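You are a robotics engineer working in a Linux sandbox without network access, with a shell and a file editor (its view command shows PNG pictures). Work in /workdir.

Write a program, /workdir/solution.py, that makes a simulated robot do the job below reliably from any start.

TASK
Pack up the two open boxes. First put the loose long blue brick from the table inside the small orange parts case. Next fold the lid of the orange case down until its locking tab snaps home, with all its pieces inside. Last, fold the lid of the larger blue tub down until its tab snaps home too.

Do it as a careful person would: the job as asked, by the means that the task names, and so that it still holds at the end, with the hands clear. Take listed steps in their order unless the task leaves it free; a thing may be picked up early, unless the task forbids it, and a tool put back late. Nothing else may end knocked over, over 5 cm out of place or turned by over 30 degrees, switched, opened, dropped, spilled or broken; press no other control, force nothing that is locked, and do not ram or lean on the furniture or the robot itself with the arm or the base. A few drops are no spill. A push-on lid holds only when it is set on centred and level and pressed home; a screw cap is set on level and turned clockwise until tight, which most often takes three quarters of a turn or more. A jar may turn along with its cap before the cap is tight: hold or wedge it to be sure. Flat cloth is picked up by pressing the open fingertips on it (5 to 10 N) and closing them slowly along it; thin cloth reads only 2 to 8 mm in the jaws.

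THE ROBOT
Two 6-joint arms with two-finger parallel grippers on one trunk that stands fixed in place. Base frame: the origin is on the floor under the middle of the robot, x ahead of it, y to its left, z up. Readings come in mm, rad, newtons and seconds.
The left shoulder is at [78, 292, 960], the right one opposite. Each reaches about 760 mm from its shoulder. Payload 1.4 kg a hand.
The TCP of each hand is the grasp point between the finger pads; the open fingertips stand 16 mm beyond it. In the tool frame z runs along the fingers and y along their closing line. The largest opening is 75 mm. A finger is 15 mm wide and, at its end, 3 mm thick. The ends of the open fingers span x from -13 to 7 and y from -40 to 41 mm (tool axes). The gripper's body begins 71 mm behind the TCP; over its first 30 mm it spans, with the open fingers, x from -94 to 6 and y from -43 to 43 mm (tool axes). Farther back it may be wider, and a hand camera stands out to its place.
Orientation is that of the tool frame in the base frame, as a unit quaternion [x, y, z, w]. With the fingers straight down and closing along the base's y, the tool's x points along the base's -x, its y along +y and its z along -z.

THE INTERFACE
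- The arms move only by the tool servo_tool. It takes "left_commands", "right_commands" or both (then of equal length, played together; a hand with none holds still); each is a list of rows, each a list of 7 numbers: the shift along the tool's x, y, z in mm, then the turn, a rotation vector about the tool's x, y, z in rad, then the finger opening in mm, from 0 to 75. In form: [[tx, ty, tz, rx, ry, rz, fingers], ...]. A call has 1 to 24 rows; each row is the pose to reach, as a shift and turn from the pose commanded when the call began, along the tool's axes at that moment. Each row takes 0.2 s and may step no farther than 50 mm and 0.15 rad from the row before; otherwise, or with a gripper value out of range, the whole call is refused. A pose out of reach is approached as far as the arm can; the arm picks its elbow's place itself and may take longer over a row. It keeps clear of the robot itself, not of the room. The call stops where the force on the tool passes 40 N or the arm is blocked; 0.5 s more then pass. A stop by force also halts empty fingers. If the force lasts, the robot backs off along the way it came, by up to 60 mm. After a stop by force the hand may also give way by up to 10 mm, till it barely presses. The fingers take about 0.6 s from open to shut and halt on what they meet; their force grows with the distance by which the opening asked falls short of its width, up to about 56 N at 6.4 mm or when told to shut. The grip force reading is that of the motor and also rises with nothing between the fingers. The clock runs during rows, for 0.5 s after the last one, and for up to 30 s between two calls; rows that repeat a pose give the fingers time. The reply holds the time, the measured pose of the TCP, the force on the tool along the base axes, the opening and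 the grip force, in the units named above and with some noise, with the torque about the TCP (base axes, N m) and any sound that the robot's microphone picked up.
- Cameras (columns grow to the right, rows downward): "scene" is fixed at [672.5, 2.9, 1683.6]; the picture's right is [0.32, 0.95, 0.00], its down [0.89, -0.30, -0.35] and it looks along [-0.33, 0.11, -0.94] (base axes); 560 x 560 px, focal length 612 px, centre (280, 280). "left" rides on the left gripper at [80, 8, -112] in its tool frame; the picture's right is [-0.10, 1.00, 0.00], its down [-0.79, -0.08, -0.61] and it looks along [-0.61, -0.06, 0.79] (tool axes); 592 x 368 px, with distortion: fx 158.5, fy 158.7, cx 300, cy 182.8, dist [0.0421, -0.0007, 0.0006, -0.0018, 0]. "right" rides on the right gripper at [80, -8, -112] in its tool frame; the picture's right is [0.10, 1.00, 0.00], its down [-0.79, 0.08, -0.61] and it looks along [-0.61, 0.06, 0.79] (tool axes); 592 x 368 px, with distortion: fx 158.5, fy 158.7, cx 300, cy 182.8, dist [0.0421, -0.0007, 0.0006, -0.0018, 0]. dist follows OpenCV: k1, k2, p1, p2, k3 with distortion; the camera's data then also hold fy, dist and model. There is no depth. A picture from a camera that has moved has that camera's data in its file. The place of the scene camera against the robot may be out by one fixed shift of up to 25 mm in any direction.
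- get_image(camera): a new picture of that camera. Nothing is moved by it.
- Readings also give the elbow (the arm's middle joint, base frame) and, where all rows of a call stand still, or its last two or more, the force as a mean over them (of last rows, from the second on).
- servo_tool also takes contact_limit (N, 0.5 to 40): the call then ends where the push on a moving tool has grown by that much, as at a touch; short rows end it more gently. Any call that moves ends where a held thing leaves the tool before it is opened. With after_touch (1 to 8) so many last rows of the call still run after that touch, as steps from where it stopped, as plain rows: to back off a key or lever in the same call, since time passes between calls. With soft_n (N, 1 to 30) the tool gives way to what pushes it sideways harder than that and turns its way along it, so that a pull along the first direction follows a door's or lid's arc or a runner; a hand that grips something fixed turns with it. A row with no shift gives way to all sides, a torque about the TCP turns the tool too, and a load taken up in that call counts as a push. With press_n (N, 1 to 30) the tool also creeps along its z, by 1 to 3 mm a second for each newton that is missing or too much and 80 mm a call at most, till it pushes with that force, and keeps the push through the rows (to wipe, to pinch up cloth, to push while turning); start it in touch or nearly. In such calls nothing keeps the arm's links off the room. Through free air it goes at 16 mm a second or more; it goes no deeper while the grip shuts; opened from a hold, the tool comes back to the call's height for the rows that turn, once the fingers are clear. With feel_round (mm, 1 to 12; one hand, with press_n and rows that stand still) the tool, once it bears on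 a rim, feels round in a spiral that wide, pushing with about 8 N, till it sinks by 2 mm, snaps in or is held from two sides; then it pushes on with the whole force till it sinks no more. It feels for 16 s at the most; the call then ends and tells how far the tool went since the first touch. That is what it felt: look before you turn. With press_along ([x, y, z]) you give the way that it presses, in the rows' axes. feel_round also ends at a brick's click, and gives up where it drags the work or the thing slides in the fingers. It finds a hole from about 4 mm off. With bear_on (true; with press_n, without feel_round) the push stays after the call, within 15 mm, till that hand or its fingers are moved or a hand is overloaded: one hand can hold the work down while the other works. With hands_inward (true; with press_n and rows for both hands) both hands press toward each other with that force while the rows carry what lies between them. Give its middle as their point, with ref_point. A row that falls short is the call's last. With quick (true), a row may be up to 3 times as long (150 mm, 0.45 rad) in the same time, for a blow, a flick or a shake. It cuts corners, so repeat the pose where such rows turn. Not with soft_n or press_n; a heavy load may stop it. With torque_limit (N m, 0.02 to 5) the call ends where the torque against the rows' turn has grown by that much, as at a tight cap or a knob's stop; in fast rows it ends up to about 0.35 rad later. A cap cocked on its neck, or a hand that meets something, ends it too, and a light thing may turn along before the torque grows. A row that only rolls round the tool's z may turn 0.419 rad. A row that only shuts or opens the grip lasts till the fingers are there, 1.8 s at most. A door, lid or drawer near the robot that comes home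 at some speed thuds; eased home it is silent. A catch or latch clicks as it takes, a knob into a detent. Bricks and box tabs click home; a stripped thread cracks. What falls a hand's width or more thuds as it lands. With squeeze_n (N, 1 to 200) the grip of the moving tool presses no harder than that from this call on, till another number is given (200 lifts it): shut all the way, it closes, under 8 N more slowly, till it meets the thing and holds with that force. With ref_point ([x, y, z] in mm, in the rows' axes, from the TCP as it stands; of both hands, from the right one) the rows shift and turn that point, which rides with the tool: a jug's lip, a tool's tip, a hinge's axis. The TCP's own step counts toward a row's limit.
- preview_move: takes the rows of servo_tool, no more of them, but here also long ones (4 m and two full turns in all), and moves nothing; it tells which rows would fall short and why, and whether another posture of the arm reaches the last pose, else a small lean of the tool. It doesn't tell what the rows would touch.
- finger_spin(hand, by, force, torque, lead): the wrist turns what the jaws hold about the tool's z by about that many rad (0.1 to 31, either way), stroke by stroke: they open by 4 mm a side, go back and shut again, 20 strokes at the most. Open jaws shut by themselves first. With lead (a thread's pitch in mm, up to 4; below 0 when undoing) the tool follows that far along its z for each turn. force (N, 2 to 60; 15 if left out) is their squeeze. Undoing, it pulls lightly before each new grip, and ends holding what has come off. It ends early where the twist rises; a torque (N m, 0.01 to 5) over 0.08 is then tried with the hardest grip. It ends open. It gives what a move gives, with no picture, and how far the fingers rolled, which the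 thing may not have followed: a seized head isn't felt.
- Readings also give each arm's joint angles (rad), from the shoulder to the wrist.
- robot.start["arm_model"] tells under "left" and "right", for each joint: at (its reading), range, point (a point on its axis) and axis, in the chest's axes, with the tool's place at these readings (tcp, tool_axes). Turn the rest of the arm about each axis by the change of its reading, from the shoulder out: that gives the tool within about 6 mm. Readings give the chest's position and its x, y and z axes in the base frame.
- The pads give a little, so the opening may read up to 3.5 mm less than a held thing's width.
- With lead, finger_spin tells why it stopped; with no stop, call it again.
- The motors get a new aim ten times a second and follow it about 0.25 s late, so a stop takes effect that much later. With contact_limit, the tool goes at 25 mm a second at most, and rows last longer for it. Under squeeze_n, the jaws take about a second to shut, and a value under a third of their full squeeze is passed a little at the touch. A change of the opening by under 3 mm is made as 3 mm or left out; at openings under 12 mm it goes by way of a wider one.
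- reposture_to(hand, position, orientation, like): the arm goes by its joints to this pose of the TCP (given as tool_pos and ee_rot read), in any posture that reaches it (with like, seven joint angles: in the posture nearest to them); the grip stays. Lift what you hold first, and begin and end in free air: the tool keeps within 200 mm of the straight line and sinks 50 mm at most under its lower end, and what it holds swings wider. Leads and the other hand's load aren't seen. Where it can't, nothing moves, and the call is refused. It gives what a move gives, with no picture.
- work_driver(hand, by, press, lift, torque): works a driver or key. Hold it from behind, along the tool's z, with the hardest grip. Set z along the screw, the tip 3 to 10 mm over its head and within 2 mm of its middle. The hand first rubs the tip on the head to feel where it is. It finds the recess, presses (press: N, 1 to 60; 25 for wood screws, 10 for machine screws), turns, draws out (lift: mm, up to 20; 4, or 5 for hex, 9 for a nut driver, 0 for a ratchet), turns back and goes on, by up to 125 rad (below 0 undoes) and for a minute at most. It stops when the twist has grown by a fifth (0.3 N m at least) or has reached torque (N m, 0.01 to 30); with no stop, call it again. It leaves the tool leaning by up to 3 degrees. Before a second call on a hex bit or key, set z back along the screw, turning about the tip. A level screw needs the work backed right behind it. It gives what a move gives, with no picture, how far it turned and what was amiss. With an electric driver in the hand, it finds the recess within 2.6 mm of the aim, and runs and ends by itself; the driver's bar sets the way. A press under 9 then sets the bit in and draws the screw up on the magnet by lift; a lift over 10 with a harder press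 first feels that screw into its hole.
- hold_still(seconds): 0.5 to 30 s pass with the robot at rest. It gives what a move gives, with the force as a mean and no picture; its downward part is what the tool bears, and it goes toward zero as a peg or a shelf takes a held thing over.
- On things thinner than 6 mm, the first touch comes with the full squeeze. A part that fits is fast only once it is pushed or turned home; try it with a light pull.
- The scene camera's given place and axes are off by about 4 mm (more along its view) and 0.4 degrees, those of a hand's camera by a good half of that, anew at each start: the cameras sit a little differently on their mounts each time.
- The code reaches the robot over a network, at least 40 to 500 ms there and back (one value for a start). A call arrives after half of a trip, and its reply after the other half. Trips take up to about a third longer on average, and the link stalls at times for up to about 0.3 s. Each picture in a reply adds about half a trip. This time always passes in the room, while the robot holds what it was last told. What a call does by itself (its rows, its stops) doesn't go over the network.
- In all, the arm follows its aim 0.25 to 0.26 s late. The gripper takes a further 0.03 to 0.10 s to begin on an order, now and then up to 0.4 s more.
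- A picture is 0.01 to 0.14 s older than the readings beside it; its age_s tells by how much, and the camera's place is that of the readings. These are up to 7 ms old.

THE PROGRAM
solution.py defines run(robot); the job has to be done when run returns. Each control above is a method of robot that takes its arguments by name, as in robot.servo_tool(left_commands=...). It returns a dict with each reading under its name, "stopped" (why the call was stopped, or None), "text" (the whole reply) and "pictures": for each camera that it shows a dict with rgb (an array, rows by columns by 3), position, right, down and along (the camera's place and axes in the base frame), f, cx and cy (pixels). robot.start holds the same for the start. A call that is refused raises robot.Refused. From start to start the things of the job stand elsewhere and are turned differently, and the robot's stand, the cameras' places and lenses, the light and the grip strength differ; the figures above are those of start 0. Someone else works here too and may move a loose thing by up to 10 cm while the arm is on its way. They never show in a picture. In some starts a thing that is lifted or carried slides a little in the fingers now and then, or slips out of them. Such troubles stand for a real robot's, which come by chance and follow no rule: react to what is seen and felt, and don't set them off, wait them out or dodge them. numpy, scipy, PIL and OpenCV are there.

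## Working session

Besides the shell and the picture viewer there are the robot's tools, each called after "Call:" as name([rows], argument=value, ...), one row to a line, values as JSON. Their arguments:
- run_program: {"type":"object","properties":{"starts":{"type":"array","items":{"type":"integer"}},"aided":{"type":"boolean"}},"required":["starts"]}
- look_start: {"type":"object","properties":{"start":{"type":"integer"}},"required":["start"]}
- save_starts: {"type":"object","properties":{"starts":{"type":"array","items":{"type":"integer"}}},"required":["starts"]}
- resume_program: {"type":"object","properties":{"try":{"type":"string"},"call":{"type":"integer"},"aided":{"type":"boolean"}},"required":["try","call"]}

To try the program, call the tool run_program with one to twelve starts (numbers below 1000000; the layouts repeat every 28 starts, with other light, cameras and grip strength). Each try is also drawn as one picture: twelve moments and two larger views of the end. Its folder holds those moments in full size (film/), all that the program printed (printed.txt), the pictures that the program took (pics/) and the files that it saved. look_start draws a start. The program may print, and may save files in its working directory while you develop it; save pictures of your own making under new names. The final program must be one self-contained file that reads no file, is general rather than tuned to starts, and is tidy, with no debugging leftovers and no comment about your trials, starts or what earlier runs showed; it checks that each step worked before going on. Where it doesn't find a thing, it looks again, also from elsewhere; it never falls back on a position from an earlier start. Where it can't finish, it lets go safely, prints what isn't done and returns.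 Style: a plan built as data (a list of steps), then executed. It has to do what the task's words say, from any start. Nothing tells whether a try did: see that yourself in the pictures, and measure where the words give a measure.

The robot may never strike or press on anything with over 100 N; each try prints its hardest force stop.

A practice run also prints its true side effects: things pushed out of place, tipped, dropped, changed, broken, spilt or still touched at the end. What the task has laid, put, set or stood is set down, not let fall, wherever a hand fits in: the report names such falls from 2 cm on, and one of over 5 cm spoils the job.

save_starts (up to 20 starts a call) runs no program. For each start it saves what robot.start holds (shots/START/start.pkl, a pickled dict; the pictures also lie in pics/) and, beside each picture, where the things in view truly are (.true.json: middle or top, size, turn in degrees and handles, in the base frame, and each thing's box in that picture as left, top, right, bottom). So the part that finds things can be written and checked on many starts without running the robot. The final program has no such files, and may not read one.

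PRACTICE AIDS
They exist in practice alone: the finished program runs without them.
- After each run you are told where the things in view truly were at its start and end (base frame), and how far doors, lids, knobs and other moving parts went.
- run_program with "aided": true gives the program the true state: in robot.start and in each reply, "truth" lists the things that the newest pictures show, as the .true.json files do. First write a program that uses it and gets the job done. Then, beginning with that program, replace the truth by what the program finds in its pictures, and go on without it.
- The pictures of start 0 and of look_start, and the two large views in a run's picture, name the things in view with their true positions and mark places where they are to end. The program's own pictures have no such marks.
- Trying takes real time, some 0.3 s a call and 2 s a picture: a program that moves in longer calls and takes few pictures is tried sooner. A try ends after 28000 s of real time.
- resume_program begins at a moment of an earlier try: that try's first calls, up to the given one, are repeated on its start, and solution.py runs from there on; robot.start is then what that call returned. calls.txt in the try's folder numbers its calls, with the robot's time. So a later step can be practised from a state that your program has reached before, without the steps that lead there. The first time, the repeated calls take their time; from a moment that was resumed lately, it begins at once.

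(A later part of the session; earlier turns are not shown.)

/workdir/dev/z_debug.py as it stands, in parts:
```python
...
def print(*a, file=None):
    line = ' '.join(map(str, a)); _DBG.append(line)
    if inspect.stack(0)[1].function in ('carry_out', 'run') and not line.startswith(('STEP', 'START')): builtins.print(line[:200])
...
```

Call:
run_program(starts=[2824,5625,8426,11227,14000,16818,19615,22417,25205,28016,30812,33619])

```text
start 2824: the program ran to its end; ended at 176 s after 86 calls; force stops 0; side effects: none; picture: runs/017_start2824/film.png
truly, at the start (base frame, mm): two-by-four brick middle [482.0, -40.0, 766.0], turned 143.0 degrees; parts case middle [610.0, -256.0, 782.0], turned -135.0 degrees; lid of the parts case middle [667.0, -314.0, 857.0], turned to 115.0 degrees (shut 0.0, open 115.0); lid of the spares tub middle [666.0, 112.0, 907.0], turned to 115.0 degrees (shut 0.0, open 115.0); empty parts bag middle [491.0, -152.0, 762.0], its own corners [[410.0, -157.0, 761.0], [475.0, -232.0, 760.0], [572.0, -146.0, 763.0], [509.0, -73.0, 761.0]], 100% lying open; one-by-two brick middle [598.0, -213.0, 770.0], turned -110.0 degrees; two-by-two brick middle [620.0, -193.0, 770.0], turned -55.0 degrees; two-by-four plate middle [627.0, -219.0, 766.0], turned -130.0 degrees; spares tub middle [588.0, 189.0, 798.0], turned -135.0 degrees; two-by-two brick middle [644.0, -262.0, 770.0], turned -120.0 degrees; one-by-four brick middle [654.0, -240.0, 770.0], turned -43.0 degrees; one-by-four brick middle [662.0, -229.0, 770.0], turned -51.0 degrees; dark grey one-by-two plate middle [673.0, -121.0, 766.0], turned -125.0 degrees
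truly, at the end (base frame, mm): two-by-four brick middle [595.0, -283.0, 770.0], turned -134.0 degrees; parts case middle [618.0, -261.0, 782.0], turned -134.0 degrees; lid of the parts case middle [614.0, -257.0, 802.0], turned to -0.0 degrees (shut 0.0, open 115.0); lid of the spares tub middle [585.0, 195.0, 834.0], turned to -0.0 degrees (shut 0.0, open 115.0); empty parts bag middle [491.0, -152.0, 762.0], its own corners [[410.0, -157.0, 761.0], [475.0, -232.0, 760.0], [572.0, -146.0, 763.0], [509.0, -73.0, 761.0]], 100% lying open; spares tub middle [588.0, 192.0, 798.0], turned -135.0 degrees; one-by-two brick middle [606.0, -218.0, 770.0], turned -109.0 degrees
truly, parts that move: lid of the parts case turns from 0 (shut) to 115 (open) degrees: 115 at the start, -0 to 115 on the way, -0 at the end; lid of the spares tub turns from 0 (shut) to 115 (open) degrees: 115 at the start, -0 to 115 on the way, -0 at the end
The blue brick is in the orange case, and both boxes are snapped shut.

start 5625: the program ran to its end; ended at 216 s after 89 calls; force stops 1, the hardest at 40 N; side effects: none; picture: runs/017_start5625/film.png
truly, at the start (base frame, mm): two-by-four brick middle [468.0, 4.0, 766.0], turned 53.0 degrees; parts case middle [610.0, -256.0, 782.0], turned -135.0 degrees; lid of the parts case middle [667.0, -314.0, 857.0], turned to 115.0 degrees (shut 0.0, open 115.0); lid of the spares tub middle [666.0, 112.0, 907.0], turned to 115.0 degrees (shut 0.0, open 115.0); empty parts bag middle [491.0, -152.0, 762.0], its own corners [[410.0, -157.0, 761.0], [475.0, -232.0, 760.0], [572.0, -146.0, 763.0], [509.0, -73.0, 761.0]], 100% lying open; one-by-two brick middle [598.0, -213.0, 770.0], turned -110.0 degrees;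 spares tub middle [588.0, 189.0, 798.0], turned -135.0 degrees; two-by-two brick middle [620.0, -193.0, 770.0], turned -55.0 degrees; two-by-four plate middle [627.0, -219.0, 766.0], turned -130.0 degrees; two-by-two brick middle [644.0, -262.0, 770.0], turned -120.0 degrees
truly, at the end (base frame, mm): two-by-four brick middle [603.0, -284.0, 770.0], turned 46.0 degrees; parts case middle [624.0, -260.0, 782.0], turned -134.0 degrees; lid of the parts case middle [620.0, -256.0, 802.0], turned to -0.0 degrees (shut 0.0, open 115.0); lid of the spares tub middle [584.0, 190.0, 834.0], turned to -0.0 degrees (shut 0.0, open 115.0); empty parts bag middle [491.0, -152.0, 762.0], its own corners [[410.0, -157.0, 761.0], [475.0, -232.0, 760.0], [572.0, -146.0, 763.0], [509.0, -73.0, 761.0]], 100% lying open; spares tub middle [587.0, 187.0, 798.0], turned -132.0 degrees
truly, parts that move: lid of the parts case turns from 0 (shut) to 115 (open) degrees: 115 at the start, -0 to 115 on the way, -0 at the end; lid of the spares tub turns from 0 (shut) to 115 (open) degrees: 115 at the start, -0 to 115 on the way, -0 at the end; desk lamp switch slides from 0 (shut) to 2 (open) mm: -0 at the start, -0 to -0 on the way, -0 at the end
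The blue brick is in the orange case, and both boxes are snapped shut.

start 8426: the program ran to its end; ended at 197 s after 112 calls; force stops 0; side effects: none; picture: runs/017_start8426/film.png
truly, at the start (base frame, mm): two-by-four brick middle [403.0, 208.0, 766.0], turned -116.0 degrees; parts case middle [539.0, -115.0, 782.0], turned -135.0 degrees; lid of the parts case middle [597.0, -172.0, 857.0], turned to 115.0 degrees (shut 0.0, open 115.0); lid of the spares tub middle [595.0, 253.0, 907.0], turned to 115.0 degrees (shut 0.0, open 115.0); empty parts bag middle [421.0, -11.0, 762.0], its own corners [[339.0, -15.0, 761.0], [404.0, -91.0, 760.0], [501.0, -4.0, 763.0], [438.0, 68.0, 761.0]], 100% lying open; spares tub middle [518.0, 331.0, 798.0], turned -135.0 degrees; one-by-two brick middle [528.0, -72.0, 770.0], turned -110.0 degrees; two-by-two brick middle [549.0, -52.0, 770.0], turned -55.0 degrees; two-by-four plate middle [556.0, -78.0, 766.0], turned -130.0 degrees; two-by-two brick middle [573.0, -120.0, 770.0], turned -120.0 degrees; one-by-four brick middle [583.0, -98.0, 770.0], turned -43.0 degrees; one-by-four brick middle [591.0, -88.0, 770.0], turned -51.0 degrees; one-by-two tile middle [634.0, 164.0, 766.0], turned -119.0 degrees; dark grey one-by-two plate middle [602.0, 20.0, 766.0], turned -125.0 degrees; one-by-four tile middle [634.0, 125.0, 766.0], turned -103.0 degrees
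truly, at the end (base frame, mm): two-by-four brick middle [524.0, -139.0, 770.0], turned -138.0 degrees; parts case middle [554.0, -111.0, 782.0], turned -136.0 degrees; lid of the parts case middle [550.0, -107.0, 802.0], turned to -0.0 degrees (shut 0.0, open 115.0); lid of the spares tub middle [522.0, 332.0, 834.0], turned to -0.0 degrees (shut 0.0, open 115.0); spares tub middle [524.0, 329.0, 798.0], turned -137.0 degrees
truly, parts that move: lid of the parts case turns from 0 (shut) to 115 (open) degrees: 115 at the start, -0 to 115 on the way, -0 at the end; lid of the spares tub turns from 0 (shut) to 115 (open) degrees: 115 at the start, -0 to 115 on the way, -0 at the end
The blue brick is in the orange case, and both boxes are snapped shut.

start 11227: the program ran to its end; ended at 187 s after 92 calls; force stops 0; side effects: none; picture: runs/017_start11227/film.png
truly, at the start (base frame, mm): two-by-four brick middle [426.0, 110.0, 766.0], turned 23.0 degrees; parts case middle [633.0, -201.0, 782.0], turned -132.0 degrees; lid of the parts case middle [694.0, -256.0, 857.0], turned to 115.0 degrees (shut 0.0, open 115.0); lid of the spares tub middle [701.0, 147.0, 907.0], turned to 115.0 degrees (shut 0.0, open 115.0); empty parts bag middle [527.0, -117.0, 762.0], its own corners [[445.0, -121.0, 761.0], [510.0, -197.0, 760.0], [607.0, -110.0, 763.0], [544.0, -38.0, 761.0]], 100% lying open; one-by-two brick middle [619.0, -160.0, 770.0], turned -107.0 degrees; two-by-two brick middle [640.0, -138.0, 770.0], turned -52.0 degrees; two-by-four plate middle [648.0, -164.0, 766.0], turned -127.0 degrees; two-by-two brick middle [667.0, -205.0, 770.0], turned -117.0 degrees
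truly, at the end (base frame, mm): two-by-four brick middle [621.0, -228.0, 770.0], turned 50.0 degrees; parts case middle [643.0, -204.0, 782.0], turned -129.0 degrees; lid of the parts case middle [639.0, -201.0, 802.0], turned to -0.0 degrees (shut 0.0, open 115.0); lid of the spares tub middle [629.0, 228.0, 834.0], turned to -0.0 degrees (shut 0.0, open 115.0)
truly, parts that move: lid of the parts case turns from 0 (shut) to 115 (open) degrees: 115 at the start, -0 to 115 on the way, -0 at the end; lid of the spares tub turns from 0 (shut) to 115 (open) degrees: 115 at the start, -0 to 115 on the way, -0 at the end; desk lamp switch slides from 0 (shut) to 2 (open) mm: -0 at the start, -0 to -0 on the way, -0 at the end
The blue brick is in the orange case, and both boxes are snapped shut.

start 14000: the program ran to its end; ended at 184 s after 94 calls; force stops 0; side effects: none; picture: runs/017_start14000/film.png
truly, at the start (base frame, mm): two-by-four brick middle [377.0, 69.0, 766.0], turned 141.0 degrees; parts case middle [577.0, -125.0, 782.0], turned 48.0 degrees; lid of the parts case middle [516.0, -71.0, 857.0], turned to 115.0 degrees (shut 0.0, open 115.0); lid of the spares tub middle [631.0, 218.0, 907.0], turned to 115.0 degrees (shut 0.0, open 115.0); empty parts bag middle [456.0, -46.0, 762.0], its own corners [[375.0, -51.0, 761.0], [440.0, -126.0, 760.0], [536.0, -40.0, 763.0], [474.0, 32.0, 761.0]], 100% lying open; one-by-four brick middle [527.0, -155.0, 770.0], turned 132.0 degrees; one-by-four brick middle [534.0, -144.0, 770.0], turned 140.0 degrees; two-by-two brick middle [543.0, -122.0, 770.0], turned 63.0 degrees; spares tub middle [553.0, 295.0, 798.0], turned -135.0 degrees; two-by-four plate middle [563.0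, -163.0, 766.0], turned 53.0 degrees; two-by-two brick middle [571.0, -189.0, 770.0], turned 128.0 degrees; one-by-two brick middle [592.0, -167.0, 770.0], turned 73.0 degrees; one-by-two tile middle [669.0, 129.0, 766.0], turned -119.0 degrees; dark grey one-by-two plate middle [638.0, -16.0, 766.0], turned -125.0 degrees; one-by-four tile middle [670.0, 90.0, 766.0], turned -103.0 degrees
truly, at the end (base frame, mm): two-by-four brick middle [616.0, -85.0, 770.0], turned 52.0 degrees; parts case middle [588.0, -115.0, 782.0], turned 51.0 degrees; lid of the parts case middle [592.0, -118.0, 802.0], turned to -0.0 degrees (shut 0.0, open 115.0); lid of the spares tub middle [547.0, 295.0, 834.0], turned to -0.0 degrees (shut 0.0, open 115.0); spares tub middle [550.0, 292.0, 798.0], turned -132.0 degrees; one-by-four brick middle [537.0, -148.0, 770.0], turned 136.0 degrees; two-by-two brick middle [584.0, -179.0, 770.0], turned 130.0 degrees; one-by-four brick middle [545.0, -136.0, 770.0], turned 143.0 degrees
truly, parts that move: lid of the parts case turns from 0 (shut) to 115 (open) degrees: 115 at the start, -0 to 115 on the way, -0 at the end; lid of the spares tub turns from 0 (shut) to 115 (open) degrees: 115 at the start, -0 to 115 on the way, -0 at the end
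The blue brick is in the orange case, and both boxes are snapped shut.

start 16818: the program ran to its end; ended at 195 s after 97 calls; force stops 0; side effects: none; picture: runs/017_start16818/film.png
truly, at the start (base frame, mm): two-by-four brick middle [338.0, 38.0, 766.0], turned 118.0 degrees; parts case middle [554.0, -126.0, 782.0], turned 56.0 degrees; lid of the parts case middle [487.0, -80.0, 857.0], turned to 115.0 degrees (shut 0.0, open 115.0); lid of the spares tub middle [631.0, 218.0, 907.0], turned to 115.0 degrees (shut 0.0, open 115.0); empty parts bag middle [456.0, -46.0, 762.0], its own corners [[375.0, -51.0, 761.0], [440.0, -126.0, 760.0], [536.0, -40.0, 763.0], [474.0, 32.0, 761.0]], 100% lying open; one-by-four brick middle [508.0, -162.0, 770.0], turned 140.0 degrees; one-by-four brick middle [513.0, -150.0, 770.0], turned 148.0 degrees; two-by-two brick middle [520.0, -127.0, 770.0], turned 71.0 degrees; spares tub middle [553.0, 295.0, 798.0], turned -135.0 degrees; two-by-four plate middle [544.0, -165.0, 766.0], turned 61.0 degrees; two-by-two brick middle [555.0, -190.0, 770.0], turned 136.0 degrees; one-by-two brick middle [573.0, -166.0, 770.0], turned 81.0 degrees; one-by-two tile middle [669.0, 129.0, 766.0], turned -119.0 degrees; one-by-four tile middle [670.0, 90.0, 766.0], turned -103.0 degrees; dark grey one-by-two plate middle [638.0, -16.0, 766.0], turned -125.0 degrees
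truly, at the end (base frame, mm): two-by-four brick middle [582.0, -97.0, 770.0], turned 54.0 degrees; parts case middle [559.0, -126.0, 782.0], turned 53.0 degrees; lid of the parts case middle [563.0, -129.0, 802.0], turned to -0.0 degrees (shut 0.0, open 115.0); lid of the spares tub middle [553.0, 303.0, 834.0], turned to -0.0 degrees (shut 0.0, open 115.0); spares tub middle [556.0, 300.0, 798.0], turned -134.0 degrees; one-by-four brick middle [511.0, -160.0, 770.0], turned 137.0 degrees; one-by-four brick middle [517.0, -148.0, 770.0], turned 145.0 degrees; two-by-two brick middle [558.0, -190.0, 770.0], turned 133.0 degrees; two-by-four plate middle [548.0, -165.0, 766.0], turned 58.0 degrees; two-by-two brick middle [525.0, -125.0, 770.0], turned 68.0 degrees; one-by-two brick middle [576.0, -166.0, 770.0], turned 77.0 degrees
truly, parts that move: lid of the parts case turns from 0 (shut) to 115 (open) degrees: 115 at the start, -0 to 115 on the way, -0 at the end; lid of the spares tub turns from 0 (shut) to 115 (open) degrees: 115 at the start, -0 to 115 on the way, -0 at the end
The blue brick is in the orange case, and both boxes are snapped shut.

start 19615: the program ran to its end; ended at 210 s after 105 calls; force stops 1, the hardest at 40 N; side effects: none; picture: runs/017_start19615/film.png
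truly, at the start (base frame, mm): two-by-four brick middle [450.0, 105.0, 766.0], turned -13.0 degrees; parts case middle [637.0, -213.0, 782.0], turned 44.0 degrees; lid of the parts case middle [581.0, -154.0, 857.0], turned to 115.0 degrees (shut 0.0, open 115.0); lid of the spares tub middle [701.0, 147.0, 907.0], turned to 115.0 degrees (shut 0.0, open 115.0); empty parts bag middle [527.0, -117.0, 762.0], its own corners [[445.0, -121.0, 761.0], [510.0, -197.0, 760.0], [607.0, -110.0, 763.0], [544.0, -38.0, 761.0]], 100% lying open; one-by-four brick middle [584.0, -238.0, 770.0], turned 128.0 degrees; one-by-four brick middle [592.0, -228.0, 770.0], turned 136.0 degrees; two-by-two brick middle [603.0, -206.0, 770.0], turned 59.0 degrees; two-by-four plate middle [619.0, -249.0, 766.0], turned 49.0 degrees; two-by-two brick middle [625.0, -275.0, 770.0], turned 124.0 degrees; one-by-two brick middle [648.0, -255.0, 770.0], turned 69.0 degrees
truly, at the end (base frame, mm): two-by-four brick middle [679.0, -180.0, 770.0], turned 42.0 degrees; parts case middle [638.0, -211.0, 782.0], turned 44.0 degrees; lid of the parts case middle [642.0, -214.0, 802.0], turned to -0.0 degrees (shut 0.0, open 115.0); lid of the spares tub middle [622.0, 228.0, 834.0], turned to -0.0 degrees (shut 0.0, open 115.0); one-by-four brick middle [586.0, -236.0, 770.0], turned 128.0 degrees; one-by-four brick middle [593.0, -226.0, 770.0], turned 135.0 degrees; two-by-two brick middle [627.0, -274.0, 770.0], turned 124.0 degrees; two-by-four plate middle [621.0, -247.0, 766.0], turned 49.0 degrees; spares tub middle [625.0, 225.0, 798.0], turned -133.0 degrees
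truly, parts that move: lid of the parts case turns from 0 (shut) to 115 (open) degrees: 115 at the start, -0 to 115 on the way, -0 at the end; lid of the spares tub turns from 0 (shut) to 115 (open) degrees: 115 at the start, -0 to 115 on the way, -0 at the end
The blue brick is in the orange case, and both boxes are snapped shut.

start 22417: the program ran to its end; ended at 179 s after 84 calls; force stops 0; side effects: none; picture: runs/017_start22417/film.png
truly, at the start (base frame, mm): two-by-four brick middle [448.0, 200.0, 766.0], turned 18.0 degrees; parts case middle [610.0, -185.0, 782.0], turned -135.0 degrees; lid of the parts case middle [667.0, -243.0, 857.0], turned to 115.0 degrees (shut 0.0, open 115.0); lid of the spares tub middle [666.0, 183.0, 907.0], turned to 115.0 degrees (shut 0.0, open 115.0); empty parts bag middle [491.0, -81.0, 762.0], its own corners [[410.0, -86.0, 761.0], [475.0, -161.0, 760.0], [572.0, -75.0, 763.0], [509.0, -3.0, 761.0]], 100% lying open; one-by-two brick middle [598.0, -143.0, 770.0], turned -110.0 degrees; spares tub middle [588.0, 260.0, 798.0], turned -135.0 degrees; two-by-two brick middle [620.0, -122.0, 770.0], turned -55.0 degrees; two-by-four plate middle [627.0, -148.0, 766.0], turned -130.0 degrees; two-by-two brick middle [644.0, -191.0, 770.0], turned -120.0 degrees; one-by-four brick middle [654.0, -169.0, 770.0], turned -43.0 degrees; one-by-four brick middle [662.0, -158.0, 770.0], turned -51.0 degrees
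truly, at the end (base frame, mm): two-by-four brick middle [598.0, -214.0, 770.0], turned 45.0 degrees; parts case middle [625.0, -187.0, 782.0], turned -135.0 degrees; lid of the parts case middle [621.0, -184.0, 802.0], turned to -0.0 degrees (shut 0.0, open 115.0); lid of the spares tub middle [584.0, 260.0, 834.0], turned to -0.0 degrees (shut 0.0, open 115.0); spares tub middle [587.0, 258.0, 798.0], turned -133.0 degrees
truly, parts that move: lid of the parts case turns from 0 (shut) to 115 (open) degrees: 115 at the start, -0 to 115 on the way, -0 at the end; lid of the spares tub turns from 0 (shut) to 115 (open) degrees: 115 at the start, -0 to 115 on the way, -0 at the end
The blue brick is in the orange case, and both boxes are snapped shut.

start 25205: the program ran to its end; ended at 178 s after 87 calls; force stops 0; side effects: none; picture: runs/017_start25205/film.png
truly, at the start (base frame, mm): two-by-four brick middle [423.0, 204.0, 766.0], turned 155.0 degrees; parts case middle [559.0, -195.0, 782.0], turned -147.0 degrees; lid of the parts case middle [604.0, -263.0, 857.0], turned to 115.0 degrees (shut 0.0, open 115.0); lid of the spares tub middle [666.0, 183.0, 907.0], turned to 115.0 degrees (shut 0.0, open 115.0); empty parts bag middle [491.0, -81.0, 762.0], its own corners [[410.0, -86.0, 761.0], [475.0, -161.0, 760.0], [572.0, -75.0, 763.0], [509.0, -3.0, 761.0]], 100% lying open; one-by-two brick middle [557.0, -151.0, 770.0], turned -122.0 degrees; two-by-two brick middle [582.0, -135.0, 770.0], turned -67.0 degrees; two-by-four plate middle [583.0, -162.0, 766.0], turned -142.0 degrees; two-by-two brick middle [591.0, -207.0, 770.0], turned -132.0 degrees; one-by-four brick middle [606.0, -188.0, 770.0], turned -55.0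 degrees; one-by-four brick middle [616.0, -179.0, 770.0], turned -63.0 degrees
truly, at the end (base frame, mm): two-by-four brick middle [535.0, -211.0, 770.0], turned 123.0 degrees; parts case middle [563.0, -193.0, 782.0], turned -147.0 degrees; lid of the parts case middle [561.0, -189.0, 802.0], turned to -0.0 degrees (shut 0.0, open 115.0); lid of the spares tub middle [586.0, 262.0, 834.0], turned to -0.0 degrees (shut 0.0, open 115.0); spares tub middle [589.0, 259.0, 798.0], turned -133.0 degrees; two-by-two brick middle [596.0, -206.0, 770.0], turned -132.0 degrees
truly, parts that move: lid of the parts case turns from 0 (shut) to 115 (open) degrees: 115 at the start, -0 to 115 on the way, -0 at the end; lid of the spares tub turns from 0 (shut) to 115 (open) degrees: 115 at the start, -0 to 115 on the way, -0 at the end
The blue brick is in the orange case, and both boxes are snapped shut.

start 28016: the program ran to its end; ended at 184 s after 85 calls; force stops 0; side effects: none; picture: runs/017_start28016/film.png
truly, at the start (base frame, mm): two-by-four brick middle [401.0, 179.0, 766.0], turned 119.0 degrees; parts case middle [545.0, -161.0, 782.0], turned -135.0 degrees; lid of the parts case middle [602.0, -219.0, 857.0], turned to 115.0 degrees (shut 0.0, open 115.0); lid of the spares tub middle [631.0, 218.0, 907.0], turned to 115.0 degrees (shut 0.0, open 115.0); empty parts bag middle [456.0, -46.0, 762.0], its own corners [[375.0, -51.0, 761.0], [440.0, -126.0, 760.0], [536.0, -40.0, 763.0], [474.0, 32.0, 761.0]], 100% lying open; one-by-two brick middle [533.0, -119.0, 770.0], turned -110.0 degrees; two-by-two brick middle [555.0, -98.0, 770.0], turned -55.0 degrees; two-by-four plate middle [561.0, -124.0, 766.0],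 turned -130.0 degrees; two-by-two brick middle [578.0, -167.0, 770.0], turned -120.0 degrees; one-by-four brick middle [589.0, -145.0, 770.0], turned -43.0 degrees; one-by-four brick middle [597.0, -134.0, 770.0], turned -51.0 degrees; spares tub middle [553.0, 295.0, 798.0], turned -135.0 degrees
truly, at the end (base frame, mm): two-by-four brick middle [533.0, -175.0, 770.0], turned 44.0 degrees; parts case middle [555.0, -160.0, 782.0], turned -136.0 degrees; lid of the parts case middle [551.0, -156.0, 802.0], turned to -0.0 degrees (shut 0.0, open 115.0); lid of the spares tub middle [546.0, 300.0, 834.0], turned to -0.0 degrees (shut 0.0, open 115.0); spares tub middle [549.0, 297.0, 798.0], turned -135.0 degrees
truly, parts that move: lid of the parts case turns from 0 (shut) to 115 (open) degrees: 115 at the start, -0 to 115 on the way, -0 at the end; lid of the spares tub turns from 0 (shut) to 115 (open) degrees: 115 at the start, -0 to 115 on the way, -0 at the end
The blue brick is in the orange case, and both boxes are snapped shut.

start 30812: the program ran to its end; ended at 207 s after 90 calls; force stops 0; side effects: none; picture: runs/017_start30812/film.png
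truly, at the start (base frame, mm): two-by-four brick middle [412.0, -40.0, 766.0], turned 133.0 degrees; parts case middle [570.0, -174.0, 782.0], turned 44.0 degrees; lid of the parts case middle [513.0, -115.0, 857.0], turned to 115.0 degrees (shut 0.0, open 115.0); lid of the spares tub middle [666.0, 183.0, 907.0], turned to 115.0 degrees (shut 0.0, open 115.0); empty parts bag middle [491.0, -81.0, 762.0], its own corners [[410.0, -86.0, 761.0], [475.0, -161.0, 760.0], [572.0, -75.0, 763.0], [509.0, -3.0, 761.0]], 100% lying open; one-by-four brick middle [517.0, -200.0, 770.0], turned 128.0 degrees; one-by-four brick middle [525.0, -189.0, 770.0], turned 136.0 degrees; two-by-two brick middle [536.0, -168.0, 770.0], turned 59.0 degrees; two-by-four plate middle [552.0, -210.0, 766.0], turned 49.0 degrees; two-by-two brick middle [558.0, -237.0, 770.0], turned 124.0 degrees; one-by-two brick middle [581.0, -217.0, 770.0], turned 69.0 degrees; spares tub middle [588.0, 260.0, 798.0], turned -135.0 degrees
truly, at the end (base frame, mm): two-by-four brick middle [615.0, -147.0, 770.0], turned -139.0 degrees; parts case middle [583.0, -171.0, 782.0], turned 41.0 degrees; lid of the parts case middle [586.0, -175.0, 802.0], turned to -0.0 degrees (shut 0.0, open 115.0); lid of the spares tub middle [585.0, 261.0, 834.0], turned to -0.0 degrees (shut 0.0, open 115.0); spares tub middle [588.0, 258.0, 798.0], turned -135.0 degrees; one-by-four brick middle [529.0, -194.0, 770.0], turned 125.0 degrees; two-by-two brick middle [568.0, -233.0, 770.0], turned 121.0 degrees; one-by-four brick middle [537.0, -184.0, 770.0], turned 133.0 degrees; two-by-four plate middle [564.0, -206.0, 766.0], turned 46.0 degrees; two-by-two brick middle [550.0, -163.0, 770.0], turned 56.0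 degrees; one-by-two brick middle [592.0, -214.0, 770.0], turned 66.0 degrees
truly, parts that move: lid of the parts case turns from 0 (shut) to 115 (open) degrees: 115 at the start, -0 to 115 on the way, -0 at the end; lid of the spares tub turns from 0 (shut) to 115 (open) degrees: 115 at the start, -0 to 115 on the way, -0 at the end
The blue brick is in the orange case, and both boxes are snapped shut.

start 33619: the program ran to its end; ended at 195 s after 91 calls; force stops 1, the hardest at 40 N; side effects: none; picture: runs/017_start33619/film.png
truly, at the start (base frame, mm): two-by-four brick middle [549.0, -2.0, 766.0], turned 87.0 degrees; parts case middle [603.0, -229.0, 782.0], turned 41.0 degrees; lid of the parts case middle [550.0, -168.0, 857.0], turned to 115.0 degrees (shut 0.0, open 115.0); lid of the spares tub middle [666.0, 112.0, 907.0], turned to 115.0 degrees (shut 0.0, open 115.0); empty parts bag middle [491.0, -152.0, 762.0], its own corners [[410.0, -157.0, 761.0], [475.0, -232.0, 760.0], [572.0, -146.0, 763.0], [509.0, -73.0, 761.0]], 100% lying open; one-by-four brick middle [549.0, -253.0, 770.0], turned 125.0 degrees; one-by-four brick middle [558.0, -243.0, 770.0], turned 133.0 degrees; two-by-two brick middle [570.0, -222.0, 770.0], turned 56.0 degrees; two-by-four plate middle [584.0, -265.0, 766.0], turned 46.0 degrees; two-by-two brick middle [588.0, -292.0, 770.0], turned 121.0 degrees; one-by-two brick middle [612.0, -273.0, 770.0], turned 66.0 degrees; spares tub middle [588.0, 189.0, 798.0], turned -135.0 degrees
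truly, at the end (base frame, mm): two-by-four brick middle [658.0, -198.0, 770.0], turned 38.0 degrees; parts case middle [617.0, -228.0, 782.0], turned 40.0 degrees; lid of the parts case middle [620.0, -232.0, 802.0], turned to -0.0 degrees (shut 0.0, open 115.0); lid of the spares tub middle [585.0, 194.0, 834.0], turned to -0.0 degrees (shut 0.0, open 115.0); one-by-four brick middle [563.0, -251.0, 770.0], turned 124.0 degrees; one-by-four brick middle [572.0, -241.0, 770.0], turned 132.0 degrees; empty parts bag middle [491.0, -152.0, 762.0], its own corners [[410.0, -157.0, 761.0], [475.0, -232.0, 760.0], [572.0, -146.0, 763.0], [509.0, -73.0, 761.0]], 100% lying open; two-by-two brick middle [602.0, -290.0, 770.0], turned 119.0 degrees; two-by-four plate middle [597.0, -263.0, 766.0], turned 45.0 degrees; two-by-two brick middle [584.0, -220.0, 770.0], turned 55.0 degrees; one-by-two brick middle [625.0, -271.0, 770.0], turned 65.0 degrees; spares tub middle [588.0, 191.0, 798.0], turned -134.0 degrees
truly, parts that move: lid of the parts case turns from 0 (shut) to 115 (open) degrees: 115 at the start, -0 to 115 on the way, -0 at the end; lid of the spares tub turns from 0 (shut) to 115 (open) degrees: 115 at the start, -0 to 115 on the way, -0 at the end
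The blue brick is in the orange case, and both boxes are snapped shut.
```

```bash
cd /workdir && md5sum solution.py dev/final_v2.py && python3 -c "import ast;ast.parse(open('solution.py').read());print('parses')" && wc -l solution.py && grep -nE "open\(|truth|pickle|imwrite|\.save\(" solution.py; echo "grep rc $?"
```

```text
e463357b6a528f7ce750dcd94f415a5b  solution.py
e463357b6a528f7ce750dcd94f415a5b  dev/final_v2.py
parses
1271 solution.py
505:    Gives the turn and shift from the reading to the truth, sought around the known ones,
grep rc 0
```

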